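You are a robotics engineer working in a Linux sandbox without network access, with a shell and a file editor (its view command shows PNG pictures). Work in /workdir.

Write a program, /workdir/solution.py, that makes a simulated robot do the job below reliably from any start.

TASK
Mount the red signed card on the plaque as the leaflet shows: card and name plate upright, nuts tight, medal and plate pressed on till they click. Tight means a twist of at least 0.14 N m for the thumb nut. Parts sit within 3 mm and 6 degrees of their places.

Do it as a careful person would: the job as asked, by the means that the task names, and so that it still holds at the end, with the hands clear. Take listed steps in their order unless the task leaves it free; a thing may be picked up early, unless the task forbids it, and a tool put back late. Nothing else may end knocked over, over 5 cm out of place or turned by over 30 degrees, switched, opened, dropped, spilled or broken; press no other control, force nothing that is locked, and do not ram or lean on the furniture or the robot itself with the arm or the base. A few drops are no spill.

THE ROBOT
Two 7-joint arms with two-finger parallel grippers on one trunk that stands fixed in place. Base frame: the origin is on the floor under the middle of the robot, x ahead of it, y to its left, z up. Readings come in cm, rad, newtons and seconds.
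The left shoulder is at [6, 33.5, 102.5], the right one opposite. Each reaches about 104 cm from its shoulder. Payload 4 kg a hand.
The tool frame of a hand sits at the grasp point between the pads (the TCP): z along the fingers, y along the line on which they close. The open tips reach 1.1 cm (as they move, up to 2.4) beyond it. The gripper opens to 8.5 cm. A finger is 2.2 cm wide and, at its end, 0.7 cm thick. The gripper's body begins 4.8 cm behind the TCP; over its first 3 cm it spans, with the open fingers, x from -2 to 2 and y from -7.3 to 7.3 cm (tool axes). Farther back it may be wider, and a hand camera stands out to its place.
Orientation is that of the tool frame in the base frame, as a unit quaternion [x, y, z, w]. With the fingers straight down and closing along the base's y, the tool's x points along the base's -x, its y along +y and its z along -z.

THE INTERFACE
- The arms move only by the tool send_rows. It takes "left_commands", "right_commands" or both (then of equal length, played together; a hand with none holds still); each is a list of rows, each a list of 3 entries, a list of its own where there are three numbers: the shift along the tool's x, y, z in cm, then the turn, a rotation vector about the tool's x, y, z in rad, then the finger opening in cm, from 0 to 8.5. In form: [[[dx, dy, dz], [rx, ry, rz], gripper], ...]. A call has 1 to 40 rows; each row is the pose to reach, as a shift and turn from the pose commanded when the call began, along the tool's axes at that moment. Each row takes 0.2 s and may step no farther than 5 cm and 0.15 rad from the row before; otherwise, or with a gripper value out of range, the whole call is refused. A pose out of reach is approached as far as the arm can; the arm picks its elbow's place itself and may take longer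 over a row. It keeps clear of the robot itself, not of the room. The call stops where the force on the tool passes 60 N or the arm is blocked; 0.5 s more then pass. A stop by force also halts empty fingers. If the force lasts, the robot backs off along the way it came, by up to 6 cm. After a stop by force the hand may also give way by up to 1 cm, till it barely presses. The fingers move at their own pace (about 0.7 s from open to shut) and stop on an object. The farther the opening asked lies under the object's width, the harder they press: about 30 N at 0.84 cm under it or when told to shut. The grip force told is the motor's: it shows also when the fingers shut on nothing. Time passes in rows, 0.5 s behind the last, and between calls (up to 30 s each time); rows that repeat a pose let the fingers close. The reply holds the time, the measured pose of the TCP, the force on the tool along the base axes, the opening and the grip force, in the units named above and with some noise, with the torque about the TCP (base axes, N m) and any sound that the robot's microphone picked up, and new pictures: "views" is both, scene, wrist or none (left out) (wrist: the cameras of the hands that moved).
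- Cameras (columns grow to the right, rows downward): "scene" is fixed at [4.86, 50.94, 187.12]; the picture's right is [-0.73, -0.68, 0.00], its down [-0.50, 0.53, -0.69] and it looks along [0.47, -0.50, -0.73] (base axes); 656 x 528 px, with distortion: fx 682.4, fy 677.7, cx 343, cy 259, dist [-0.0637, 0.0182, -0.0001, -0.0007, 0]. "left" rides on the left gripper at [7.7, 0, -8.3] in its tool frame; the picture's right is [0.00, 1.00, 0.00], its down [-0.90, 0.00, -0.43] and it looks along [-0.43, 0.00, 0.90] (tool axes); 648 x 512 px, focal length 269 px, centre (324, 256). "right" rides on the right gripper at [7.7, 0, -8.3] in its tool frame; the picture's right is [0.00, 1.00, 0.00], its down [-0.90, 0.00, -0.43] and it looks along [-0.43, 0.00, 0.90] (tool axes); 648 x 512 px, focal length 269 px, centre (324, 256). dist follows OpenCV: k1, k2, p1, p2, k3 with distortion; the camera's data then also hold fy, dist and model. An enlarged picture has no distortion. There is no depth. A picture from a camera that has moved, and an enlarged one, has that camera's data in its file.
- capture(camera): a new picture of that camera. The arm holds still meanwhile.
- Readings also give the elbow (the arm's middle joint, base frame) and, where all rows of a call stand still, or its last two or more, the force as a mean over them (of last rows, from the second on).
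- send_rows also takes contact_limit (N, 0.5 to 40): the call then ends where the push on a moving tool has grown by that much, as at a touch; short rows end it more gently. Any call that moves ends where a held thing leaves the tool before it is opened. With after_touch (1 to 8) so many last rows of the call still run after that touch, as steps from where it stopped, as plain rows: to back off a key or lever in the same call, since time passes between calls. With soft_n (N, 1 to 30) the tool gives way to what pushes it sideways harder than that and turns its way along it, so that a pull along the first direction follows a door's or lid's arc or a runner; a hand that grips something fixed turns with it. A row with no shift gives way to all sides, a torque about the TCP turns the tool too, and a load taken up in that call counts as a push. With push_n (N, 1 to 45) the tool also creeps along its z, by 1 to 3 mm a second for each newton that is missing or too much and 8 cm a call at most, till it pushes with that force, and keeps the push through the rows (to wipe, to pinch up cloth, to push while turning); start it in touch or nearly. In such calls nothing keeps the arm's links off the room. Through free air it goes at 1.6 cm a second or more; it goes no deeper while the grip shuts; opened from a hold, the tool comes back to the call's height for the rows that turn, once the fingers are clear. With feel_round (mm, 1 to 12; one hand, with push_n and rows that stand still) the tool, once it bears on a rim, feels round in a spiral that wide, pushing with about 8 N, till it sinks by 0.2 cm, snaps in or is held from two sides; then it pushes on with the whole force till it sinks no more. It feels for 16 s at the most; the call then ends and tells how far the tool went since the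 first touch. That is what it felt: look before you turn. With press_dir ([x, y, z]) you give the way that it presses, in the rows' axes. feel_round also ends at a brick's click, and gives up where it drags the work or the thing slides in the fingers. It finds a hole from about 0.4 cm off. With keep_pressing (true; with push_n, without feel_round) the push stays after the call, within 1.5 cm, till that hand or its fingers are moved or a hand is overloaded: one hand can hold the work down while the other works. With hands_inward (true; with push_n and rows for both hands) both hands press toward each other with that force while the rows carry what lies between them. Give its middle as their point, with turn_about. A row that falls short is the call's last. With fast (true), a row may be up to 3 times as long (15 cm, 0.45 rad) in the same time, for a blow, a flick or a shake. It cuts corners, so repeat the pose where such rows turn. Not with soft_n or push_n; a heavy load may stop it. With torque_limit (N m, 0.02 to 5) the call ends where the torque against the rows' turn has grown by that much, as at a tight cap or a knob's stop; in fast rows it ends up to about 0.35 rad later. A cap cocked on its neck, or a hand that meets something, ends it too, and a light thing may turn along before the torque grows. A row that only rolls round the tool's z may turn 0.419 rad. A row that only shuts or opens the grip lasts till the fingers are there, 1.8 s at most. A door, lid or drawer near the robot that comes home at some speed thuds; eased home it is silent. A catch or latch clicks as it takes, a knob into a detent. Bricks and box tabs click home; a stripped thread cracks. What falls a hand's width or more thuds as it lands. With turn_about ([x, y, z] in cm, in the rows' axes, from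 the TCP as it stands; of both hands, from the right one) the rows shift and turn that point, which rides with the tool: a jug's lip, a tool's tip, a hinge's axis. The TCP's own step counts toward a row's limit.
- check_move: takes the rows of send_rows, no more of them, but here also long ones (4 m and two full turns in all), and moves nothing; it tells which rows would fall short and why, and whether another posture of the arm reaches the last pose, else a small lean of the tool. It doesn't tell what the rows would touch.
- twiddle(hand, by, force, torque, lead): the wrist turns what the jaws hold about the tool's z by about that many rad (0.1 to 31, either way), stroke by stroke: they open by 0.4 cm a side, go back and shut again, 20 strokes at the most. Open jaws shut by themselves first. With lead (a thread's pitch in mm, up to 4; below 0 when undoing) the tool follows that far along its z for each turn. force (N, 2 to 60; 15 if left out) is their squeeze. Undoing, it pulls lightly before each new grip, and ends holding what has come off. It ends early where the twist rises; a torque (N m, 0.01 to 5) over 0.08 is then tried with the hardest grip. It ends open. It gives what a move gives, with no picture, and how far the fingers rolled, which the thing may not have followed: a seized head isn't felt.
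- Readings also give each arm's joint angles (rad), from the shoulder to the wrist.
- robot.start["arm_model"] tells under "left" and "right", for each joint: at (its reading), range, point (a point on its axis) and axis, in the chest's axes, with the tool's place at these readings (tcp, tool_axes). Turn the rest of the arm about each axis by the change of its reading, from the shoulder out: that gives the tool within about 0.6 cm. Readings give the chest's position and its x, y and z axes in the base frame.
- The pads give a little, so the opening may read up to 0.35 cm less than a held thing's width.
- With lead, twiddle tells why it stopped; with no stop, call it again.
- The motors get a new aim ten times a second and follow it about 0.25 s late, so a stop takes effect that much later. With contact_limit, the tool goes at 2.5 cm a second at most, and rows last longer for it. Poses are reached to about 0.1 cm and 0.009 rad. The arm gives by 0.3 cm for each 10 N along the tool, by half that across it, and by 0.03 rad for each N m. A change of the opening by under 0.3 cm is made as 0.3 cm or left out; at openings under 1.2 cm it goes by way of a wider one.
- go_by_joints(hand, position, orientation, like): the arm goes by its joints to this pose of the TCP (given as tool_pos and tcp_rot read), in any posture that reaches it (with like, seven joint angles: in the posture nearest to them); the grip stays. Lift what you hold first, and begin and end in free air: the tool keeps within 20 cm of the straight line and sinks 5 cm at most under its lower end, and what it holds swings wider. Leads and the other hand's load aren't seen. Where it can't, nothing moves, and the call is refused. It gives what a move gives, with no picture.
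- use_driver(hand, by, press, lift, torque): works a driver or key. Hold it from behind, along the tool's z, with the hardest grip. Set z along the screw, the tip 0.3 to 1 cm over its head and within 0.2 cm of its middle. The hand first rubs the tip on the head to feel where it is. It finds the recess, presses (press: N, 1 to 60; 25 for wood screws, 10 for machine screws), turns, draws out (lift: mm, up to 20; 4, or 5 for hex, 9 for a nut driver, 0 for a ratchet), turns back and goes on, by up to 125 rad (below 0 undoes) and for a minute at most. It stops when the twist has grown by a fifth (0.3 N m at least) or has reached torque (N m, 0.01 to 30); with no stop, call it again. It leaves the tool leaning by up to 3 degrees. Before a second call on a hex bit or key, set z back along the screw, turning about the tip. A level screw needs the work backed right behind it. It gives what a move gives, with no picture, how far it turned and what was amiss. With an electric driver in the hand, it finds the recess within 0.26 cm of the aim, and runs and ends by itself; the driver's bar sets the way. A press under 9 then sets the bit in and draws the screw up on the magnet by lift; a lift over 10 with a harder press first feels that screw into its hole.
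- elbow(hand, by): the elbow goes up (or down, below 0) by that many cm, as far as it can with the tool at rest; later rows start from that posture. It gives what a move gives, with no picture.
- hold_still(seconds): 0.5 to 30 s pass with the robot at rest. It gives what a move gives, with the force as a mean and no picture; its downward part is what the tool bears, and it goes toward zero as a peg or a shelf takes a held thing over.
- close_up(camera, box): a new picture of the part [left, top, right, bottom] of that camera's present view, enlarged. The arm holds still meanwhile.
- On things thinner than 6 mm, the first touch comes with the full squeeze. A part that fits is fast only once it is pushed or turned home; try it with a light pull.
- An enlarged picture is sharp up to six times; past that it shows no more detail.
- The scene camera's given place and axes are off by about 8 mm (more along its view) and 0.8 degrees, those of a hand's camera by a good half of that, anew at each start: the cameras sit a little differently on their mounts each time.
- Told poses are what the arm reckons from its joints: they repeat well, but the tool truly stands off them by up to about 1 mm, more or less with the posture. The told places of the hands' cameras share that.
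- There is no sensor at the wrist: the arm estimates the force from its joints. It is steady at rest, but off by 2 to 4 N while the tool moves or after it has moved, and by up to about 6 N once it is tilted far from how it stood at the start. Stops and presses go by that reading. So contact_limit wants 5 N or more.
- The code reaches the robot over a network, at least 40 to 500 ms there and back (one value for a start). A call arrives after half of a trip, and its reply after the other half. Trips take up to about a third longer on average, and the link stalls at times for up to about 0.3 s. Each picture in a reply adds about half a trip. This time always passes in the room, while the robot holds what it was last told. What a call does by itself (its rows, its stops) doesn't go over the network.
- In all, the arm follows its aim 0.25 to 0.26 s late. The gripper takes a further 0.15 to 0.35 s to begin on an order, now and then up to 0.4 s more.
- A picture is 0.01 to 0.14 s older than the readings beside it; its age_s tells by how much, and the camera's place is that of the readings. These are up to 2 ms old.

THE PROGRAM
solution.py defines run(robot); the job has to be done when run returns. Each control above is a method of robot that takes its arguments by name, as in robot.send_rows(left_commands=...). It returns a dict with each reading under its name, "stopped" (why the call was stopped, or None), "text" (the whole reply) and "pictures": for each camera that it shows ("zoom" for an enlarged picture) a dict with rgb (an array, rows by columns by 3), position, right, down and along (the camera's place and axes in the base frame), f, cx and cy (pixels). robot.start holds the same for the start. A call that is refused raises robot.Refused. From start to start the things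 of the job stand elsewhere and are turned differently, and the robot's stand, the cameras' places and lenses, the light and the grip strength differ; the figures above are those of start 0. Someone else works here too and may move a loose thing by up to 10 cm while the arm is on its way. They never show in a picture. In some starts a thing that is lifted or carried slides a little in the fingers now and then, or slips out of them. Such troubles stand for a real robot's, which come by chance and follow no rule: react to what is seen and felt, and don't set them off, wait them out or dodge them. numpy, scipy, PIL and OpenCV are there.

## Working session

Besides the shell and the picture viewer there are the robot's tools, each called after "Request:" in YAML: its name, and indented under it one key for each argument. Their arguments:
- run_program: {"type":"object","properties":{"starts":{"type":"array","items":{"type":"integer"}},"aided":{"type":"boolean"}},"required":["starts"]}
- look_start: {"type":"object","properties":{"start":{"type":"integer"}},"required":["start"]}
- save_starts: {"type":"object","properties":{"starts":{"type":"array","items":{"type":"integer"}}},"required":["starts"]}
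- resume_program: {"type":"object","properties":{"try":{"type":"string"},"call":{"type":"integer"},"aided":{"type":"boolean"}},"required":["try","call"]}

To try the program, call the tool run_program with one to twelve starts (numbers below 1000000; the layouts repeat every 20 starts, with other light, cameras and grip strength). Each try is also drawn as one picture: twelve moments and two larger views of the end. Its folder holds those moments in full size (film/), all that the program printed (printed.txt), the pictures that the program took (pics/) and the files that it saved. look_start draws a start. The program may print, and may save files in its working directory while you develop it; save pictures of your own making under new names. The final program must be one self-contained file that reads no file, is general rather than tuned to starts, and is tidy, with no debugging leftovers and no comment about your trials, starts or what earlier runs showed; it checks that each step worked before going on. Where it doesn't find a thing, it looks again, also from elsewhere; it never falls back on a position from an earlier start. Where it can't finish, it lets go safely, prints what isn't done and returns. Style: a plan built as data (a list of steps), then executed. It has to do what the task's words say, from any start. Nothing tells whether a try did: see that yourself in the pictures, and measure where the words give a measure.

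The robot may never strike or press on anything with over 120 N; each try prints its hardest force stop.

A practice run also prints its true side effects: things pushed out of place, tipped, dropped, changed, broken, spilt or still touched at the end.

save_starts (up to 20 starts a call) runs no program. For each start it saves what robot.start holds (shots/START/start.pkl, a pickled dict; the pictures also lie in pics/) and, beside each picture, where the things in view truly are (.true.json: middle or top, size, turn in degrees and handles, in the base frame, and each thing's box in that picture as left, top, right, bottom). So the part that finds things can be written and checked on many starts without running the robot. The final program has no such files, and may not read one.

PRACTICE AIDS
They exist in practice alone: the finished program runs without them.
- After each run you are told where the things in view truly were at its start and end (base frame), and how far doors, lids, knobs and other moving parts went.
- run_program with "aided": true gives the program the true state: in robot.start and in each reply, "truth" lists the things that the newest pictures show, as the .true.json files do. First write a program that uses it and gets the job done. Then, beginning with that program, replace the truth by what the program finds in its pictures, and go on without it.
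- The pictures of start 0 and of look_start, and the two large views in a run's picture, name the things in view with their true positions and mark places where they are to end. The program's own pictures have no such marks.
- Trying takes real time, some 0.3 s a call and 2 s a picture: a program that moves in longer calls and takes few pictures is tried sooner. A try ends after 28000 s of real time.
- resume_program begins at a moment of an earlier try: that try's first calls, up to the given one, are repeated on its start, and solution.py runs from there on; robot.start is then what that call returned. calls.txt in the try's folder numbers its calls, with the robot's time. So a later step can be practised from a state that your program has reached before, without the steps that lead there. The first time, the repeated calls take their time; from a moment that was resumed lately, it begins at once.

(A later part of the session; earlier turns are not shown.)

```bash
cd /workdir && cat src/90_hands.py src/95_job.py; cat dev/log.py resume.sh build.py
```

```text
# ---------------------------------------------------------------------------------------------
# Handling
# ---------------------------------------------------------------------------------------------

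CLEAR = 4.0                  # height over the plaque at which a part clears all that is on it
TOUCH = 10.0                 # push at which a lowered thing has landed
PRESS = 36.0                 # push that sends the medal or the plate home
THREAD_LEAD, TIGHT = 1.0, 0.22   # mm a turn, N m


@dataclass
class Seat:
    """Where a part belongs on the plaque, and how far above that it first meets its counterpart."""
    kind: Kind
    pose: np.ndarray
    entry: float


class Hands:
    """Takes things up, lays them down, and fits them."""

    def __init__(self, bench, motion, eyes, planner):
        self.bench, self.motion, self.eyes, self.planner = bench, motion, eyes, planner

    def reach_round(self, thing, way):
        """Bring the open fingers to either side of a thing."""
        arm = way.arm
        above = arm.within_reach(thing.pose @ inverse(way.held) @ shift(z=-APPROACH), 0.2)
        self.motion.go(arm, above, way.width + SLACK)
        thing.pose = self.eyes.confirm(arm, thing)
        tool = thing.pose @ inverse(way.held)
        arm.move(tool @ shift(z=-1.5))
        arm.move(tool, step=0.25, contact_limit=TOUCH)
        if apart(arm.measured, tool)[0] > 0.2:
            thing.seen_by = None
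            arm.move(above)
            raise Setback(f"the fingers did not get round the {thing.kind.name}")

    def pick(self, thing, way):
        arm = way.arm
        self.reach_round(thing, way)
        thing.seen_by, self.eyes.overview = None, []
        arm.fingers(way.width - thing.kind.squeeze)
        arm.holding, arm.held = thing, way.held
        dbg('grip', thing.kind.name, arm.name, arm.measured, 'open', arm.opening, 'N', arm.squeeze, 'err', (inverse(arm.measured) @ thing.pose - way.held)[:3, 3])  #DBG
        if not arm.grips() or abs(arm.opening - way.width) > 0.3:
            self.let_go(arm)
            raise Setback(f"the fingers did not close properly on the {thing.kind.name}")
        arm.move(arm.within_reach(shift(z=2.5) @ arm.pose, 0.2), step=0.8)
        self.eyes.check_hold(arm)

    def let_go(self, arm):
        """Open the fingers and draw them back along themselves."""
        thing, arm.holding = arm.holding, None
        thing.pose = arm.pose @ arm.held
        arm.fingers(min(MAX_OPENING, max(arm.opening, arm.grip + thing.kind.squeeze) + SLACK))
        self.draw_back(arm)

    def draw_back(self, arm):
        arm.move(arm.within_reach(arm.pose @ shift(z=-APPROACH), 0.1), step=1.5)

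    def lay_down(self, arm, goal):
        self.motion.go(arm, shift(z=1.6) @ goal @ inverse(arm.held))
        self.eyes.check_hold(arm)
        hull = arm.holding.kind.shape.hull
        sink = apply(arm.pose @ arm.held, hull)[:, 2].min() - apply(goal, hull)[:, 2].min()
        arm.move(shift(z=-sink - 0.03) @ arm.pose, step=0.2, contact_limit=TOUCH)
        dbg('laid', arm.pose @ arm.held, 'goal', goal, 'tool', arm.pose)  #DBG
        self.let_go(arm)

    def free_hands(self):
        """After a setback: lay down what is still held, and note where something was lost."""
        for arm in self.motion.arms:
            thing = arm.holding
            if thing and not arm.grips():
                lost = arm.pose @ arm.held
                arm.holding, thing.pose = None, placed(lost, [*lost[:2, 3], self.bench.table + thing.kind.height])
            elif thing:
                arm.move(shift(z=2.0) @ arm.pose, step=1.0)
                way = Transfer(arm, arm.held, arm.grip + thing.kind.squeeze)
                way = next(self.planner.lay_downs(thing, [(0.0, way)]), (replace(way, goal=thing.pose),))[0]
                self.lay_down(arm, way.goal)

    def insert(self, arm, seat, goal):
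        """Lower the held part into its place, which `goal` gives in the plaque's frame."""
        board, kind = self.bench.plaque, seat.kind

        def tool_at(rise):
            return board.pose @ shift(z=rise) @ goal @ inverse(arm.held)

        def has_entered():
            rise = arm.position[2] - tool_at(0)[2, 3]
            dbg('insert', kind.name, 'rise', rise, 'off', (arm.measured - tool_at(rise))[:2, 3], 'F', arm.force, 'N', arm.squeeze)  #DBG
            return rise < (seat.entry + 0.15 if kind is nut else seat.entry - min(0.3, seat.entry / 3))

        self.motion.go(arm, arm.within_reach(tool_at(CLEAR - goal[2, 3] - kind.shape.low[2]), 1.5))
        for _ in range(3):
            self.eyes.check_hold(arm)
            hidden_by = [*self.bench.on_plaque(), (kind.shape, arm.pose @ arm.held)]
            self.bench.move_plaque(self.eyes.confirm(arm, board, LEVEL, hidden_by))
            if self.bench.room(tool_at(0.25), arm.opening, (arm.holding,)) < 0:
                raise Setback(f"the {kind.name} has slid too far in the fingers")
            if kind is nut and (lean(arm.held) > 0.07 or abs(arm.held[0, 3]) > 0.12):
                raise Setback("the thumb nut sits askew in the fingers")
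            arm.move(tool_at(seat.entry + 0.4), step=1.5)
            arm.rest()
            dbg('above', (arm.measured - tool_at(seat.entry + 0.4))[:3, 3], 'roll', arm.roll, 'F', arm.force)  #DBG
            arm.follow(arm.line(tool_at(seat.entry + 0.4), tool_at(-0.12), 0.12), contact_limit=TOUCH)
            if arm.grips() and not has_entered():
                arm.send([arm.pose] * 2, arm.grip, push_n=TOUCH, feel_round=3,
                         press_dir=(-UP @ arm.pose[:3, :3]).tolist())
            if not arm.grips():
                raise Setback(f"the {kind.name} has slipped out of the fingers")
            if has_entered():
                return
            arm.move(tool_at(seat.entry + 1.5), step=1.0)
        raise Setback(f"the {kind.name} does not go into its place")

    def screw_down(self, arm, thing):
        """Turn the nut between the fingers down its stud until it is tight."""
        arm.holding = None
        try:
            for _ in range(5):
                reply = arm.call("twiddle", hand=arm.name, by=31.0, lead=THREAD_LEAD, torque=TIGHT)
                thing.pose = arm.measured @ arm.held
                dbg('twiddle', thing.pose, 'roll', arm.roll, 'open', arm.opening, 'F', arm.force, [(k, v) for k, v in reply.items() if not k.startswith(('left', 'right', 'chest', 'text', 'pic', 'truth'))])  #DBG
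                if reply["stopped"]:
                    break
        finally:
            arm.grip = arm.opening
            self.draw_back(arm)
        if "torque asked" not in (reply["stopped"] or ""):
            raise Setback("the thumb nut did not come tight")

    def press_home(self, thing):
        """Push a part down with the shut fingertips; tell whether it clicked."""
        top = shift(z=tip_reach(0.0)) @ thing.pose
        options = [(0.0, Transfer(arm, inverse(pointing_down(top[:3, 3], angle)) @ thing.pose, 0.0))
                   for arm in self.motion.arms for angle in heading(top) + np.arange(4) * np.pi / 2]
        _, way = next(cheapest_first(options, lambda way: stretch(way, thing.pose),
                                     lambda way: self.planner.tightness(thing, way, thing.pose)), (0, None))
        if way is None:
            raise Setback(f"no hand can press on the {thing.kind.name}")
        arm, tool = way.arm, thing.pose @ inverse(way.held)
        self.motion.go(arm, tool @ shift(z=-1.0), 0.0)
        arm.move(tool @ shift(z=2.0), step=0.12, contact_limit=PRESS)
        clicked = "click" in arm.reply["text"]
        dbg('press', arm.name, 'sank', tool[2, 3] - arm.position[2], 'F', arm.force, clicked)  #DBG
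        self.draw_back(arm)
        return clicked


# ---------------------------------------------------------------------------------------------
# The job
# ---------------------------------------------------------------------------------------------

class Job:
    """The actions that the steps of the plan are made of."""

    def __init__(self, robot):
        self.bench = Bench()
        self.motion = Motion(robot, self.bench)
        self.eyes = Eyes(self.bench, self.motion)
        self.planner = Planner(self.bench, self.motion.arms)
        self.hands = Hands(self.bench, self.motion, self.eyes, self.planner)

    def get_ready(self):
        self.motion.get_ready()

    def calibrate(self):
        self.eyes.find_table()
        self.eyes.find_fixture(leaflet)
        for arm in self.motion.arms:
            self.eyes.calibrate(arm)

    def survey(self):
        """Find everything on the table."""
        board = self.bench.plaque
        self.bench.things = [board, *self.bench.all(leaflet)]
        self.eyes.locate(board)
        self.bench.table = board.pose[2, 3] - plaque.height
        self.eyes.overview = []
        for kind in (leaflet, frame_rest, card_rest):
            self.eyes.find_fixture(kind)
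        for kind in (card, other_card, medal, plate, cover, bed, nut, nut, nut, nut):
            self.bench.things.append(self.eyes.search(Thing(kind, np.eye(4))))
        self.bench.keep_off_walls(self.motion.arms[1].shoulder)

    def place_of(self, seat):
        """The seat's pose in the base frame; the card's goes by the bed as it truly lies."""
        if seat.kind is card:
            return self.bench.all(bed)[0].pose @ shift(z=-0.1)
        return self.bench.plaque.pose @ seat.pose

    def misfit(self, thing, seat):
        """How far a part is from its seat: sideways, upward, and by its turn."""
        error = inverse(self.place_of(seat)) @ thing.pose
        period = 2 * np.pi / thing.kind.alike
        error = error @ turn(z=-period * round(heading(error) / period))
        angle = np.arccos(np.clip(error[2, 2], -1, 1)) if thing.kind is nut else np.linalg.norm(rotvec(error))
        return np.linalg.norm(error[:2, 3]), error[2, 3], angle

    def is_begun(self, thing, seat):
        """Whether a part already stands in its seat, though perhaps not yet home."""
        aside, rise, angle = self.misfit(thing, seat)
        return aside < 0.25 and angle < 0.1 and rise < (seat.entry + 0.1 if seat.kind in (nut, medal, plate) else 0.2)

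    def part_for(self, seat):
        """The loose part to use for a seat: one that is there already, else the one that lies best."""
        def effort(thing):
            if self.misfit(thing, seat)[0] < 1.0:
                return 0.0
            return (self.planner.onto_seat(thing, thing.pose, self.place_of(seat)) or [99.0 - thing.pose[2, 2]])[0]

        loose = [thing for thing in self.bench.all(seat.kind) if thing.seat is None]
        return min(loose, key=effort) if len(loose) > 1 else loose[0]

    def bring(self, seat):
        """Get a part into its seat; gives the part, and the arm if that still holds it."""
        thing, board = self.part_for(seat), self.bench.plaque
        for _ in range(12):
            if board.seen_by is None:
                self.eyes.locate_plaque(self.motion.nearest(board.middle))
            if thing.seen_by is None:
                self.eyes.locate(thing)
            if self.is_begun(thing, seat):
                return thing, None
            way = self.planner.next_transfer(thing, self.place_of(seat))
            dbg('plan', thing.kind.name, way.arm.name, 'final' if way.final else 'relay', 'w', way.width, 'held', way.held, 'pick', thing.pose @ inverse(way.held), 'place', way.goal @ inverse(way.held))  #DBG
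            if way.final and board.seen_by is not way.arm:
                self.eyes.locate_plaque(way.arm)
            elif thing.seen_by is not way.arm:
                self.eyes.locate(thing, way.arm)
            elif way.final:
                self.hands.pick(thing, way)
                self.hands.insert(way.arm, seat, inverse(board.pose) @ way.goal)
                return thing, way.arm
            else:
                self.hands.pick(thing, way)
                self.hands.lay_down(way.arm, way.goal)
        raise Setback(f"the {seat.kind.name} could not be brought to its place")

    def accept(self, thing, seat, arm=None):
        """Look whether a part sits home; from then on it counts as one with the plaque."""
        board, kind = self.bench.plaque, seat.kind
        arm = arm or board.seen_by
        thing.seat, thing.seen_by = seat.pose, None
        try:
            self.bench.move_plaque(board.pose)
            self.eyes.locate_plaque(arm)
        finally:
            thing.seat = None
        twists = np.arange(3) * 0.17 if kind is nut else (0.0,)
        found = best_fits(kind.shape, [shift(z=rise) @ self.place_of(seat) @ turn(z=twist)
                                       for rise in (0.0, 0.4) for twist in twists], board.views, (0.3, 0.2, *FINE), 1)[0]
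        thing.pose = found.pose
        aside, rise, angle = self.misfit(thing, seat)
        dbg('accept', kind.name, 'score', found.score, 'aside', aside, 'rise', rise, 'deg', np.degrees(angle), (inverse(self.place_of(seat)) @ thing.pose)[:3, 3])  #DBG
        dpic('accept ' + kind.name, board.views, (kind.name, found.pose), ('plaque', board.pose))  #DBG
        if found.score < 0.7 * kind.sure or aside > 0.25 or abs(rise) > 0.2 or angle > 0.09:
            raise Setback(f"the {kind.name} does not sit home")
        local = inverse(board.pose) @ found.pose
        thing.seat = shift(*local[:2, 3], seat.pose[2, 3]) @ turn(z=heading(local))
        self.bench.move_plaque(board.pose)

    def lay_on(self, seat):
        thing, arm = self.bring(seat)
        if arm:
            self.hands.let_go(arm)
        self.accept(thing, seat, arm)

    def screw_on(self, seat):
        thing, arm = self.bring(seat)
        if arm is None:
            way = self.planner.next_transfer(thing, self.place_of(seat))
            arm, way.arm.held = way.arm, way.held
            self.hands.reach_round(thing, way)
        thing.seen_by = None
        self.hands.screw_down(arm, thing)
        self.accept(thing, seat, arm)

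    def press_on(self, seat):
        thing, arm = self.bring(seat)
        if arm:
            self.hands.let_go(arm)
        thing.seen_by = None
        self.hands.press_home(thing)
        self.accept(thing, seat, arm)

    def clear_hands(self):
        for arm in self.motion.arms:
            self.motion.park(arm)


@dataclass
class Step:
    title: str
    action: object
    arguments: tuple = ()
    tries: int = 6


PLAN = [
    Step("bring the hands in front", Job.get_ready, tries=2),
    Step("calibrate the hands' cameras", Job.calibrate, tries=2),
    Step("find the parts", Job.survey, tries=2),
    Step("set the card bed on the studs", Job.lay_on, (Seat(bed, shift(FRAME_X, 0, 1.2), 2.5),)),
    Step("lay the red card upright in the bed", Job.lay_on, (Seat(card, shift(FRAME_X, 0, 1.1), 0.4),)),
    Step("set the cover on the studs", Job.lay_on, (Seat(cover, shift(FRAME_X, 0, 1.8), 1.3),)),
    *[Step(f"screw thumb nut {number} down tight", Job.screw_on, (Seat(nut, shift(*STUDS[index], 3.2), 0.7),))
      for number, index in enumerate((0, 3, 1, 2), 1)],
    Step("press the medal on", Job.press_on, (Seat(medal, shift(*MEDAL_HOLE, 0.7), 0.8),)),
    Step("press the name plate on, upright", Job.press_on, (Seat(plate, shift(*PLATE_SLOT, 0.7), 0.8),)),
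    Step("take the hands away", Job.clear_hands, tries=2),
]


def carry_out(job, step):
    """Try a step until it has worked; tell whether it did."""
    checkpoint(job, step)  #DBG
    for _ in range(step.tries):
        try:
            job.hands.free_hands()
            step.action(job, *step.arguments)
            return True
        except Setback as setback:
            dbg('SETBACK', setback)  #DBG
            print(f"{step.title}: {setback}")
    return False


def run(robot):
    job = Job(robot)
    for index, step in enumerate(PLAN):
        if not carry_out(job, step):
            print("Not done:", "; ".join(left.title for left in PLAN[index:]))
            return
    print("The card is mounted.")
import os,pickle,time,traceback
_LOG=open('log.txt','w'); _S={'n':0,'clock':0}
def _f(x):
    if isinstance(x,np.ndarray) and x.shape==(4,4): return '[%.2f %.2f %.2f|%.1f° t%.1f°]'%(*x[:3,3],np.degrees(heading(x)),np.degrees(np.arccos(np.clip(x[2,2],-1,1))))
    if isinstance(x,np.ndarray): return '['+' '.join('%.3f'%v for v in x.ravel())+']'
    if isinstance(x,(float,np.floating)): return '%.2f'%x
    return str(x)
def dbg(*a): print('%4.0f #%d'%(_S['clock'],_S['n']),*map(_f,a),file=_LOG,flush=True)
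def dpic(tag,views,*pairs):
    os.makedirs('dbg',exist_ok=True)
    pickle.dump(dict(views=[dict(png=cv2.imencode('.png',v.rgb)[1],f=v.focal,c=v.middle,tool=v.tool,camera=v.camera,opening=v.opening) for v in views],pairs=[(k,p) for k,p in pairs]),open('dbg/%04d_%s.pkl'%(_S['n'],tag.replace(' ','_')),'wb'))
def _shared(robot): return {'robot':robot,**{k:v for k,v in globals().items() if isinstance(v,(Kind,Shape)) or (isinstance(v,type) and v.__module__==Job.__module__)}}
def checkpoint(job,step):
    index=[s is step for s in PLAN].index(True); dbg('STEP',index,step.title)
    ids={id(v):k for k,v in _shared(job.motion.arms[0].robot).items()}
    class P(pickle.Pickler):
        def persistent_id(s,o): return ids.get(id(o))
    with open('state_%d_%d.pkl'%(index,_S['n']),'wb') as f: P(f).dump(job)
def _resume(robot,path):
    index,_S['n']=map(int,path[:-4].split('_')[-2:]); names=_shared(robot)
    class U(pickle.Unpickler):
        def persistent_load(s,k): return names[k]
    return U(open(path,'rb')).load(),index
class _Spy:
    def __init__(s,robot): s._r=robot; s.start=robot.start; s.Refused=robot.Refused
    def __getattr__(s,name):
        def call(**k):
            try: r=getattr(s._r,name)(**k)
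            except s.Refused as e: dbg('REFUSED',name,e); raise
            _S['n']+=1; _S['clock']=r.get('clock',_S['clock'])
            odd=[l for l in r['text'].splitlines() if any(w in l for w in('reach','sound','hear','click','thud','crack','left the','stopped','slid','slip','first touch'))]
            if odd: dbg('   >',name,' | '.join(odd).split('; the commanded pose')[0].replace('the force on the tool changed by as much as was asked','TOUCH')[:200],*[l for l in odd[1:] if 'stopped' not in l])
            return r
        return call
_run=run
def run(robot):
    t=time.time()
    try: _run(_Spy(robot))
    except Exception: dbg(traceback.format_exc()); print(traceback.format_exc()[-400:])
    dbg('END real',time.time()-t,'cpu',time.process_time())
#!/bin/bash
# resume.sh runs/X step [last step]: builds a solution.py that goes on from that step
f=$(ls /workdir/$1/state_$2_*.pkl)
cat > /workdir/dev/_resume.py <<E
def _run(robot):
    job,index=_resume(robot,'$f')
    for step in PLAN[index:${3:-98}+1]:
        if not carry_out(job,step): dbg('GAVE UP'); return
E
/workdir/build.py /workdir/dev/_resume.py $4; echo $f
#!/usr/bin/env python3
"""build.py [final | dev/driver.py ...]: concatenates src/*.py into core.py (always with #DBG lines) and solution.py.
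'final' strips the lines marked #DBG; otherwise dev/log.py and the drivers are appended."""
import sys,glob
s=''.join(open(f).read() for f in sorted(glob.glob('/workdir/src/*.py'))).rstrip()+'\n'
open('/workdir/core.py','w').write(s+'\ndef dbg(*a,**k): pass\ndef dpic(*a,**k): pass\ndef checkpoint(*a): pass\n')
if sys.argv[1:]==['final']: s=''.join(l for l in s.splitlines(True) if '#DBG' not in l)
else:
    for d in ['/workdir/dev/log.py']+sys.argv[1:]: s+='\n\n'+open(d).read()
open('/workdir/solution.py','w').write(s)
```

```bash
cd /workdir && sed -n '/STEP 3/,$p' runs/017_start60/log.txt | cut -c1-260
```

```text
 228 #137 STEP 3 set the card bed on the studs
 228 #137 plan card bed left final w 7.00 held [0.00 0.00 0.53|-90.0° t180.0°] pick [56.54 9.96 96.63|0.0° t177.0°] place [56.49 -4.05 96.83|1.3° t179.8°]
 236 #143 plaque left [56.60 -8.00 95.10|-88.7° t0.2°] 0.38
 236 #143 plan card bed left final w 7.00 held [0.00 0.00 0.53|-90.0° t180.0°] pick [56.54 9.96 96.63|0.0° t177.0°] place [56.51 -4.00 96.83|1.3° t179.8°]
 240 #146 confirm card bed [0.007 0.005 -0.005] [0.327 -0.254 0.173] joint 0.33 own 0.46
 245 #149 grip card bed left [56.50 10.00 96.59|0.3° t177.4°] open 7.01 N 42.50 err [0.044 0.046 -0.033]
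 247 #152 hold card bed 0.56[-0.007 -0.056 0.000][0.986 0.518 -0.046] 0.56[-0.007 -0.056 0.001][0.987 0.519 -0.047]
 251 #155 hold card bed 0.38[0.006 -0.001 -0.000][0.311 -0.064 0.028] 0.44[-0.168 -0.006 0.022][-0.011 0.193 0.010]
 253 #157 confirm plaque [0.002 0.020 0.066] [-0.002 -0.001 0.129] joint 0.39 own 0.30
 256 #159 above [-0.002 0.006 0.030] roll -0.83 F [-0.200 1.900 -0.400]
 262 #161 insert card bed rise 0.11 off [-0.092 -0.025] F [-4.100 2.800 5.000] N 42.20
 262 #161 insert card bed rise 0.11 off [-0.092 -0.025] F [-4.100 2.800 5.000] N 42.20
 270 #169 plaque left [56.63 -8.00 95.10|-88.7° t0.2°] 0.37
 270 #169 accept card bed score 0.26 aside 0.10 rise -0.02 deg 1.93 [0.032 0.095 -0.018]
 270 #169 STEP 4 lay the red card upright in the bed
 270 #169 plan red card right final w 6.35 held [0.00 0.00 1.41|90.0° t180.0°] pick [55.94 -34.51 96.66|1.4° t179.6°] place [56.63 -4.03 97.62|1.5° t179.8°]
 280 #176 plaque right [56.61 -8.06 95.15|-88.8° t0.2°] 0.45
 280 #176 plan red card right final w 6.35 held [0.00 0.00 1.41|90.0° t180.0°] pick [55.94 -34.51 96.66|1.4° t179.6°] place [56.61 -4.09 97.67|1.5° t179.8°]
 284 #179 confirm red card [-0.012 -0.002 0.013] [0.135 -0.027 -0.064] joint 0.69 own 0.76
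 288 #182 grip red card right [55.92 -34.48 96.66|1.4° t179.5°] open 6.37 N 20.80 err [0.011 0.032 -0.009]
 291 #185 hold red card 0.75[-0.063 0.005 -0.012][-0.023 -0.011 -0.038] 0.75[-0.061 0.004 -0.021][-0.030 0.044 -0.019]
 296 #188 hold red card 0.73[-0.006 0.002 -0.001][0.084 0.099 -0.014] 0.73[-0.010 0.003 0.004][0.088 0.080 -0.002]
 298 #190 confirm plaque [-0.008 -0.027 -0.033] [0.002 0.002 -0.014] joint 0.40 own 0.35
 300 #192 above [-0.009 -0.001 -0.071] roll 0.44 F [0.400 -1.100 4.000]
 302 #193 insert red card rise 0.26 off [0.049 0.039] F [-1.300 -3.200 9.600] N 21.20
 302 #193 insert red card rise 0.26 off [0.049 0.039] F [-1.300 -3.200 9.600] N 21.20
 311 #201 plaque right [56.60 -8.06 95.09|-88.7° t0.2°] 0.51
 311 #201 accept red card score 0.71 aside 0.12 rise 0.23 deg 2.51 [-0.025 0.121 0.235]
 311 #201 SETBACK the red card does not sit home
 316 #207 inspect right red card [56.730 -4.065 96.676] -> [56.70 -4.08 96.38|-88.6° t2.7°] fit 0.74 colour 0.79 above 2.98
 323 #213 plaque right [56.56 -8.07 95.13|-88.7° t0.2°] 0.48
 323 #213 accept red card score 0.72 aside 0.15 rise 0.25 deg 2.82 [-0.031 0.150 0.252]
 323 #213 SETBACK the red card does not sit home
 328 #219 inspect right red card [56.720 -4.067 96.732] -> [56.71 -4.07 96.38|-88.6° t2.6°] fit 0.71 colour 0.79 above 2.99
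 335 #225 plaque right [56.60 -8.07 95.11|-88.8° t0.2°] 0.53
 335 #225 accept red card score 0.74 aside 0.12 rise 0.24 deg 2.50 [-0.026 0.120 0.240]
 335 #225 SETBACK the red card does not sit home
 340 #231 inspect right red card [56.737 -4.070 96.706] -> [56.69 -4.09 96.43|-88.6° t2.8°] fit 0.86 colour 0.79 above 3.02
 340 #231 plan red card right final w 6.35 held [0.00 0.00 1.41|90.0° t180.0°] pick [56.62 -4.09 97.84|1.4° t177.2°] place [56.61 -4.10 97.63|1.5° t179.8°]
 345 #234 confirm red card [0.004 0.005 0.027] [-0.490 0.313 -0.036] joint 0.71 own 0.66
 350 #237 grip red card right [56.60 -4.13 97.89|1.4° t177.6°] open 6.37 N 20.40 err [0.041 -0.030 0.019]
 352 #240 hold red card 0.70[-0.041 0.008 0.005][-0.409 0.633 0.281] 0.73[-0.056 0.010 0.026][-0.399 0.568 0.262]
 355 #243 hold red card 0.72[-0.012 0.000 0.005][-0.169 0.065 -0.042] 0.73[-0.021 0.002 0.022][-0.154 -0.030 -0.023]
 357 #245 confirm plaque [-0.001 -0.006 -0.008] [0.001 0.000 -0.014] joint 0.45 own 0.33
 359 #247 above [0.046 -0.038 0.010] roll 0.41 F [0.300 -1.100 3.600]
 361 #248 insert red card rise 0.35 off [-0.006 0.052] F [-0.400 -0.300 9.500] N 21.30
 378 #249    > send_rows the right tool went since the first touch: [-0.29, -0.12, -0.19]
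 378 #249 insert red card rise 0.16 off [-0.266 -0.069] F [-0.400 -0.200 10.100] N 20.90
 387 #257 plaque right [56.54 -8.07 95.09|-89.0° t0.2°] 0.53
 387 #257 accept red card score 0.81 aside 0.18 rise 0.07 deg 0.59 [0.047 -0.169 0.072]
 387 #257 STEP 5 set the cover on the studs
 387 #257 plan cover left final w 7.00 held [0.00 0.00 1.11|-90.0° t180.0°] pick [56.49 20.26 96.68|-0.1° t179.2°] place [56.46 -4.07 98.01|1.0° t179.8°]
 396 #264 plaque left [56.61 -8.03 95.13|-89.0° t0.2°] 0.40
 396 #264 plan cover left final w 7.00 held [0.00 0.00 1.11|-90.0° t180.0°] pick [56.49 20.26 96.68|-0.1° t179.2°] place [56.53 -4.03 98.05|1.0° t179.8°]
 400 #267 confirm cover [-0.001 0.001 -0.008] [-0.120 0.015 -0.007] joint 0.53 own 0.44
 405 #270 grip cover left [56.50 20.27 96.71|-0.1° t179.1°] open 7.01 N 41.90 err [-0.013 0.003 0.043]
 408 #273 hold cover 0.62[0.001 -0.063 0.011][0.549 0.124 -0.100] 0.63[-0.003 -0.063 0.023][0.566 0.049 -0.100]
 413 #276 hold cover 0.56[-0.009 0.003 0.011][0.078 -0.034 0.024] 0.57[-0.013 0.002 0.020][0.102 -0.078 0.035]
 416 #278 confirm plaque [0.003 0.002 0.020] [-0.004 -0.001 -0.009] joint 0.35 own 0.28
 418 #280 above [0.007 0.024 0.020] roll -0.79 F [0.800 -0.300 1.600]
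 422 #281 insert cover rise 0.01 off [0.041 0.013] F [1.800 1.800 0.500] N 42.00
 422 #281 insert cover rise 0.01 off [0.041 0.013] F [1.800 1.800 0.500] N 42.00
 430 #289 plaque left [56.61 -8.04 95.07|-89.0° t0.2°] 0.39
 430 #289 accept cover score 0.54 aside 0.05 rise 0.09 deg 1.33 [-0.003 0.046 0.095]
 430 #289 STEP 6 screw thumb nut 1 down tight
 430 #289 plan thumb nut left final w 2.06 held [-0.00 0.00 1.42|-30.0° t180.0°] pick [43.40 26.80 95.85|-12.6° t178.9°] place [50.79 -1.83 99.67|-29.0° t179.8°]
 435 #292 confirm thumb nut [0.020 0.009 -0.039] [0.137 1.194 -2.355] joint 0.45 own 0.40
 440 #295 grip thumb nut left [43.53 26.77 95.86|-14.8° t179.6°] open 2.00 N 42.90 err [-0.090 -0.024 0.052]
 443 #298 hold thumb nut 0.64[-0.043 -0.026 -0.005][0.068 -0.826 -0.001] 0.75[-0.105 -0.039 0.070][0.110 -0.867 -0.001]
 447 #301 hold thumb nut 0.80[-0.002 -0.012 -0.001][0.019 -0.018 -0.003] 0.81[0.004 -0.012 -0.012][0.016 0.279 -0.003]
 449 #303 confirm plaque [0.003 0.001 0.029] [-0.002 0.000 0.022] joint 0.40 own 0.56
 451 #305 above [0.022 -0.051 0.028] roll -0.39 F [1.400 1.300 -1.300]
 454 #306    > send_rows stopped in row 11 (left hand): TOUCH
 454 #306 insert thumb nut rise 0.61 off [-0.010 -0.071] F [-0.400 1.700 1.500] N 43.00
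 454 #306 insert thumb nut rise 0.61 off [-0.010 -0.071] F [-0.400 1.700 1.500] N 43.00
 517 #307 twiddle [50.71 -2.04 98.61|160.6° t1.8°] roll 2.97 open 2.96 F [1.600 1.500 -0.200] [('stopped', None), ('clock', 516.7), ('fingers rolled', 16.057), ('strokes', 6)]
 588 #308 twiddle [50.73 -2.04 98.36|170.5° t2.4°] roll 2.83 open 2.96 F [1.100 0.700 0.000] [('stopped', None), ('clock', 587.6), ('fingers rolled', 15.533), ('strokes', 6)]
 628 #309    > twiddle stopped: the twist at the wrist rose to the torque asked for
 628 #309 twiddle [50.78 -1.97 98.25|-158.1° t2.5°] roll 2.33 open 2.96 F [2.500 -0.300 -0.100] [('stopped', 'the twist at the wrist rose to the torque asked for'), ('clock', 627.9), ('fingers rolled', 5.585), ('strokes', 4)]
 638 #317 plaque left [56.56 -8.08 95.09|-88.7° t0.2°] 0.36
 638 #317 accept thumb nut score 0.51 aside 0.00 rise 0.07 deg 2.21 [0.002 0.002 0.068]
 638 #317 STEP 7 screw thumb nut 2 down tight
 638 #317 plan thumb nut right final w 2.06 held [0.00 0.00 1.42|30.0° t180.0°] pick [44.15 0.76 95.83|52.8° t179.7°] place [62.20 -6.25 99.73|31.3° t179.8°]
 650 #324 plaque right [56.53 -8.10 95.14|-88.8° t0.2°] 0.47
 650 #324 plan thumb nut right final w 2.06 held [0.00 0.00 1.42|30.0° t180.0°] pick [44.15 0.76 95.83|52.8° t179.7°] place [62.17 -6.28 99.77|31.2° t179.8°]
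 655 #330 inspect right thumb nut [44.135 0.761 94.108] -> [44.09 0.63 94.36|22.3° t0.4°] fit 0.76 colour 0.65 above 0.06
 655 #330 plan thumb nut right final w 2.06 held [0.00 0.00 1.42|30.0° t180.0°] pick [44.08 0.62 95.77|52.3° t179.6°] place [62.17 -6.28 99.77|31.2° t179.8°]
 660 #333 confirm thumb nut [-0.001 -0.003 0.016] [-0.041 0.006 -0.094] joint 0.74 own 0.74
 666 #336 grip thumb nut right [44.10 0.66 95.78|52.1° t179.7°] open 2.08 N 42.10 err [-0.039 0.011 -0.012]
 668 #339 hold thumb nut 0.88[-0.067 0.012 -0.006][-0.048 -0.565 -0.005] 0.90[-0.096 0.012 0.022][-0.052 0.169 -0.008]
 673 #342 hold thumb nut 0.89[-0.007 0.003 0.000][-0.036 0.459 -0.000] 0.90[-0.017 0.002 0.013][-0.036 0.674 -0.000]
 674 #344 confirm plaque [-0.001 -0.003 -0.003] [0.002 0.003 -0.016] joint 0.42 own 0.31
 677 #346 above [0.036 0.068 -0.026] roll -0.11 F [1.400 -1.100 2.800]
 680 #347    > send_rows stopped in row 11 (right hand): TOUCH
 680 #347 insert thumb nut rise 0.54 off [0.004 0.018] F [0.500 -1.900 3.200] N 42.30
 680 #347 insert thumb nut rise 0.54 off [0.004 0.018] F [0.500 -1.900 3.200] N 42.30
 741 #348 twiddle [62.26 -6.16 98.73|-168.9° t0.6°] roll 2.71 open 3.17 F [0.700 0.100 2.800] [('stopped', None), ('clock', 740.8), ('fingers rolled', 15.533), ('strokes', 6)]
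 812 #349 twiddle [62.23 -6.18 98.50|-168.9° t0.4°] roll 2.71 open 3.17 F [1.500 0.100 1.300] [('stopped', None), ('clock', 811.9), ('fingers rolled', 15.708), ('strokes', 6)]
 862 #350    > twiddle stopped: the twist at the wrist rose to the torque asked for
 862 #350 twiddle [62.09 -6.25 98.46|-33.8° t0.7°] roll 0.50 open 3.17 F [2.600 -2.100 2.000] [('stopped', 'the twist at the wrist rose to the torque asked for'), ('clock', 861.5), ('fingers rolled', 6.301), ('strokes', 5)]
 868 #357 plaque right [56.60 -8.09 95.10|-88.5° t0.2°] 0.58
 868 #357 accept thumb nut score 0.78 aside 0.01 rise 0.01 deg 0.86 [0.010 -0.006 0.012]
 868 #357 STEP 8 screw thumb nut 3 down tight
 868 #357 plan thumb nut right final w 2.06 held [-0.00 0.00 1.42|60.0° t180.0°] pick [43.10 8.28 95.93|63.1° t165.3°] place [62.11 -1.65 99.74|31.5° t179.8°]
 875 #363 inspect right thumb nut [43.632 8.277 94.283] -> [43.44 8.15 94.48|1.9° t15.5°] fit 0.72 colour 0.75 above 0.07
 875 #363 plan thumb nut right final w 2.06 held [0.00 0.00 1.42|90.0° t180.0°] pick [43.06 8.17 95.85|91.6° t164.5°] place [62.11 -1.65 99.74|31.5° t179.8°]
 881 #366 confirm thumb nut [0.007 -0.006 0.036] [0.504 -0.068 0.281] joint 0.70 own 0.81
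 886 #369 grip thumb nut right [43.09 8.15 95.87|92.0° t164.6°] open 2.08 N 34.10 err [-0.004 -0.014 -0.020]
 888 #372 hold thumb nut 0.86[-0.012 0.015 0.001][-0.039 0.002 0.006] 0.89[-0.045 0.014 0.049][-0.049 0.176 0.010]
 893 #375 hold thumb nut 0.86[-0.002 0.003 0.002][-0.022 -0.056 0.006] 0.88[-0.028 0.002 0.041][-0.024 -0.079 0.014]
 895 #377 confirm plaque [0.000 0.001 -0.005] [0.003 -0.001 -0.003] joint 0.49 own 0.23
 897 #379 above [-0.033 -0.043 0.016] roll 0.00 F [0.500 -0.600 1.400]
 900 #380    > send_rows stopped in row 11 (right hand): TOUCH
 900 #380 insert thumb nut rise 0.62 off [-0.055 -0.013] F [-0.500 -1.400 4.000] N 43.00
 900 #380 insert thumb nut rise 0.62 off [-0.055 -0.013] F [-0.500 -1.400 4.000] N 43.00
 962 #381 twiddle [62.09 -1.61 98.69|141.2° t0.7°] roll 2.66 open 3.17 F [0.300 -0.800 2.000] [('stopped', None), ('clock', 961.6), ('fingers rolled', 15.359), ('strokes', 6)]
1032 #382 twiddle [62.11 -1.57 98.47|141.0° t1.0°] roll 2.66 open 3.17 F [0.000 0.000 3.000] [('stopped', None), ('clock', 1031.9), ('fingers rolled', 15.708), ('strokes', 6)]
1082 #383    > twiddle stopped: the twist at the wrist rose to the torque asked for
1082 #383 twiddle [62.13 -1.67 98.41|-28.5° t1.2°] roll -0.53 open 3.17 F [1.800 0.400 2.700] [('stopped', 'the twist at the wrist rose to the torque asked for'), ('clock', 1082.0), ('fingers rolled', 6.964), ('strokes', 5)]
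1089 #390 plaque right [56.59 -8.06 95.09|-88.6° t0.2°] 0.53
1089 #390 accept thumb nut score 0.73 aside 0.03 rise 0.04 deg 0.50 [0.017 -0.021 0.038]
1089 #390 STEP 9 screw thumb nut 4 down tight
1089 #390 plan thumb nut left final w 2.06 held [-0.00 0.00 1.42|-90.0° t180.0°] pick [60.52 26.71 95.78|-84.4° t179.7°] place [50.84 -6.51 99.68|-28.6° t179.8°]
1099 #397 plaque left [56.63 -8.00 95.11|-88.5° t0.2°] 0.39
1099 #397 plan thumb nut left final w 2.06 held [-0.00 0.00 1.42|-90.0° t180.0°] pick [60.52 26.71 95.78|-84.4° t179.7°] place [50.87 -6.45 99.71|-28.5° t179.8°]
1104 #400 confirm thumb nut [0.002 -0.006 -0.028] [-0.106 -0.543 2.310] joint 0.58 own 0.58
1109 #403 grip thumb nut left [60.53 26.72 95.75|-82.1° t179.9°] open 1.95 N 42.80 err [0.016 0.018 -0.003]
1112 #406 hold thumb nut 0.50[0.012 -0.017 0.001][0.051 -0.060 0.002] 0.55[0.598 -0.022 -0.339][0.079 -27.325 0.006]
1118 #409 hold thumb nut 0.68[0.005 -0.024 0.000][0.036 -0.348 0.013] 0.69[0.025 -0.024 -0.020][0.036 -1.037 0.012]
1120 #411 confirm plaque [0.002 0.003 -0.009] [-0.003 -0.001 0.033] joint 0.44 own 0.64
1122 #413 above [-0.008 0.047 -0.003] roll -0.23 F [0.900 0.900 0.500]
1125 #414    > send_rows stopped in row 11 (left hand): TOUCH
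1125 #414 insert thumb nut rise 0.62 off [0.000 0.007] F [1.600 0.100 1.200] N 43.00
1125 #414 insert thumb nut rise 0.62 off [0.000 0.007] F [1.600 0.100 1.200] N 43.00
1187 #415 twiddle [50.78 -6.47 98.61|-128.4° t1.3°] roll 2.82 open 2.96 F [1.100 1.100 0.100] [('stopped', None), ('clock', 1186.9), ('fingers rolled', 15.882), ('strokes', 6)]
1258 #416 twiddle [50.80 -6.48 98.35|-128.6° t0.8°] roll 2.83 open 2.96 F [0.500 0.500 -0.200] [('stopped', None), ('clock', 1257.9), ('fingers rolled', 15.708), ('strokes', 6)]
1306 #417    > twiddle stopped: the twist at the wrist rose to the torque asked for
1306 #417 twiddle [50.89 -6.43 98.20|39.7° t0.5°] roll 0.12 open 2.96 F [-0.100 2.200 0.400] [('stopped', 'the twist at the wrist rose to the torque asked for'), ('clock', 1305.8), ('fingers rolled', 6.301), ('strokes', 5)]
1313 #424 plaque left [56.66 -7.99 95.10|-88.5° t0.2°] 0.36
1313 #424 accept thumb nut score 0.55 aside 0.02 rise 0.14 deg 2.98 [0.014 0.018 0.135]
1313 #424 STEP 10 press the medal on
1313 #424 plan medal right final w 3.60 held [0.00 0.00 1.68|-15.0° t180.0°] pick [42.94 -23.28 96.98|14.9° t169.9°] place [60.39 -12.89 97.49|76.5° t179.8°]
1323 #431 plaque right [56.60 -8.06 95.07|-88.5° t0.2°] 0.57
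1323 #431 plan medal right final w 3.60 held [0.00 0.00 1.68|-60.0° t180.0°] pick [42.94 -23.28 96.98|-30.7° t169.9°] place [60.33 -12.96 97.47|31.5° t179.8°]
1328 #434 confirm medal [-0.004 0.003 0.014] [-0.110 0.249 -0.322] joint 0.81 own 0.84
1332 #437 grip medal right [42.92 -23.21 96.98|-31.0° t170.2°] open 3.60 N 42.00 err [0.052 0.040 -0.010]
1334 #440 hold medal 0.84[-0.007 0.017 -0.000][-0.154 0.257 0.016] 0.84[-0.011 0.016 0.006][-0.153 0.261 0.003]
1339 #443 hold medal 0.84[-0.000 0.000 0.001][-0.095 -0.022 0.014] 0.84[-0.004 -0.000 0.006][-0.097 -0.049 0.004]
1341 #445 confirm plaque [-0.007 -0.008 -0.027] [-0.000 -0.003 -0.019] joint 0.44 own 0.33
1344 #447 above [-0.011 0.034 0.011] roll -0.17 F [1.100 -0.500 2.600]
1346 #448    > send_rows stopped in row 10 (right hand): TOUCH
1346 #448 insert medal rise 0.69 off [-0.033 -0.017] F [2.100 -0.700 3.200] N 41.70
1354 #449    > send_rows the right tool went since the first touch: [-0.22, -0.26, 0.01] | stopped in row 2 (right hand): it sank and bears again, or is held from two sides
1354 #449 insert medal rise 0.37 off [-0.254 -0.297] F [-0.800 -2.000 3.300] N 42.00
1362 #453    > send_rows heard: snap
1364 #454 press right sank 0.16 F [-7.000 -4.500 46.500] False
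1367 #456 SHORT right [56.04 -15.31 108.61|26.8° t159.9°] [56.01 -15.32 107.96|26.8° t160.2°] [0.232 0.290 -0.103 1.468 -0.019 1.047 0.148] (np.float64(18.42953789633428), np.float64(1.055285620107297), np.float64(-0.16702693944261618))
1372 #462 plaque right [56.45 -8.19 95.09|-89.1° t0.2°] 0.58
1372 #462 accept medal score 0.47 aside 0.00 rise 0.16 deg 3.26 [-0.004 -0.002 0.158]
1372 #462 STEP 11 press the name plate on, upright
1372 #462 plan name plate right final w 2.60 held [0.00 0.00 1.77|0.0° t180.0°] pick [46.98 -45.15 96.23|5.8° t179.6°] place [52.92 -13.24 97.55|-89.1° t179.8°]
1376 #465 confirm name plate [-0.050 0.004 -0.029] [0.686 -0.262 -0.059] joint 0.53 own 0.70
1382 #468 grip name plate right [46.97 -45.23 96.24|5.8° t178.7°] open 2.59 N 42.10 err [-0.044 -0.058 0.046]
1384 #471 hold name plate 0.62[-0.061 0.025 -0.002][-0.033 -0.870 0.110] 0.64[-0.107 0.020 0.084][-0.002 -1.716 0.176]
1391 #475 hold name plate 0.64[-0.001 0.003 0.001][0.040 -0.065 -0.031] 0.67[-0.064 -0.000 0.131][0.053 -1.457 0.195]
1393 #477 confirm plaque [0.000 0.001 0.001] [-0.000 0.005 -0.006] joint 0.49 own 0.34
1396 #479 above [-0.044 -0.074 0.011] roll 1.82 F [2.200 -0.900 1.200]
1399 #480 insert name plate rise 0.31 off [0.003 0.026] F [0.000 -3.300 9.200] N 42.00
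1399 #480 insert name plate rise 0.31 off [0.003 0.026] F [0.000 -3.300 9.200] N 42.00
1412 #485    > send_rows heard: snap
1412 #485 press right sank 0.15 F [-11.100 -5.400 55.400] False
1414 #487 SHORT right [55.89 -15.43 108.66|26.7° t159.9°] [55.96 -15.53 107.78|26.5° t160.3°] [0.202 0.290 -0.143 1.475 0.007 1.040 0.126] (np.float64(18.53776680707678), np.float64(1.0553079171601323), np.float64(-0.1677552295953611))
1420 #493 plaque right [56.48 -8.18 95.08|-89.1° t0.2°] 0.57
1420 #493 accept name plate score 0.51 aside 0.02 rise 0.11 deg 1.86 [0.003 -0.023 0.112]
1420 #493 STEP 12 take the hands away
1423 #494 END real 2807.34 cpu 95.99
```

```bash
cd /workdir && ls runs/017_start60 runs/017_start60/film | head -50; sed -n '/STEP 3/,$p' runs/017_start67/log.txt | cut -c1-260
```

```text
runs/017_start60:
calls.txt
dbg
film
film.png
log.txt
pics
printed.txt
solution.py
state_0_0.pkl
state_10_424.pkl
state_11_462.pkl
state_12_493.pkl
state_1_2.pkl
state_2_54.pkl
state_3_137.pkl
state_4_169.pkl
state_5_257.pkl
state_6_289.pkl
state_7_317.pkl
state_8_357.pkl
state_9_390.pkl

runs/017_start60/film:
00_0s.png
01_47s.png
02_75s.png
03_118s.png
04_169s.png
05_240s.png
06_299s.png
07_422s.png
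08_741s.png
09_1086s.png
10_1258s.png
11_1423s.png
 253 #134 STEP 3 set the card bed on the studs
 253 #134 plan card bed left final w 7.00 held [0.00 0.00 0.53|-90.0° t180.0°] pick [51.53 24.80 96.72|0.1° t179.7°] place [50.55 10.90 96.93|-2.3° t179.8°]
 258 #137 confirm card bed [-0.009 -0.013 -0.008] [-0.286 -0.013 0.016] joint 0.37 own 0.45
 264 #140 grip card bed left [51.52 24.76 96.74|-0.0° t179.7°] open 7.00 N 34.40 err [-0.000 -0.032 0.033]
 267 #143 hold card bed 0.53[-0.022 0.014 0.017][-0.211 -0.394 -0.135] 0.55[-0.031 0.015 0.037][-0.156 -0.434 -0.099]
 272 #146 hold card bed 0.43[-0.001 0.001 0.009][-0.029 -0.081 0.027] 0.46[-0.165 -0.007 0.061][0.027 0.453 0.135]
 274 #148 confirm plaque [-0.008 0.005 -0.013] [-0.001 -0.000 -0.057] joint 0.52 own 0.54
 277 #150 above [0.050 0.004 -0.042] roll -0.55 F [-0.900 0.600 -1.700]
 284 #152 insert card bed rise 0.01 off [0.048 -0.005] F [-1.000 -0.100 3.100] N 35.00
 284 #152 insert card bed rise 0.01 off [0.048 -0.005] F [-1.000 -0.100 3.100] N 35.00
 294 #160 plaque left [50.39 6.92 95.20|-92.4° t0.2°] 0.52
 294 #160 accept card bed score 0.34 aside 0.07 rise 0.04 deg 1.37 [-0.036 0.057 0.043]
 294 #160 STEP 4 lay the red card upright in the bed
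 294 #160 plan red card right final w 6.35 held [0.00 0.00 1.41|90.0° t180.0°] pick [53.23 -25.50 96.56|1.2° t179.3°] place [50.61 10.96 97.70|-2.0° t179.8°]
 305 #167 plaque right [50.46 6.93 95.06|-92.5° t0.2°] 0.50
 305 #167 plan red card right final w 6.35 held [0.00 0.00 1.41|90.0° t180.0°] pick [53.23 -25.50 96.56|1.2° t179.3°] place [50.70 10.96 97.56|-2.0° t179.8°]
 310 #170 confirm red card [-0.027 0.004 0.035] [0.046 0.011 0.126] joint 0.58 own 0.81
 315 #173 grip red card right [53.13 -25.51 96.63|1.3° t179.1°] open 6.36 N 18.40 err [0.064 -0.015 0.037]
 317 #176 hold red card 0.73[0.002 -0.036 -0.003][0.431 -0.187 0.072] 0.73[0.006 -0.036 -0.010][0.429 -0.150 0.062]
 322 #177    > send_rows stopped in row 12 (right hand): the held thing left the tool
 322 #177 SETBACK the right hand was stopped on its way
 332 #184 inspect left red card [50.958 7.428 95.560] -> [51.09 4.39 95.53|-87.1° t1.4°] fit 0.32 colour 0.48 above 2.10
 354 #197 sighting red card 0.81 [51.30 3.04 95.31|-86.4° t0.0°]
 365 #204 inspect left red card [51.305 3.040 95.310] -> [51.08 3.12 95.59|-87.0° t0.2°] fit 0.85 colour 0.82 above 2.26
 365 #204 SETBACK there is no way to take the red card as it lies
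 365 #204 SETBACK there is no way to take the red card as it lies
 365 #204 SETBACK there is no way to take the red card as it lies
 365 #204 SETBACK there is no way to take the red card as it lies
 365 #204 SETBACK there is no way to take the red card as it lies
 365 #204 END real 559.77 cpu 70.03
```

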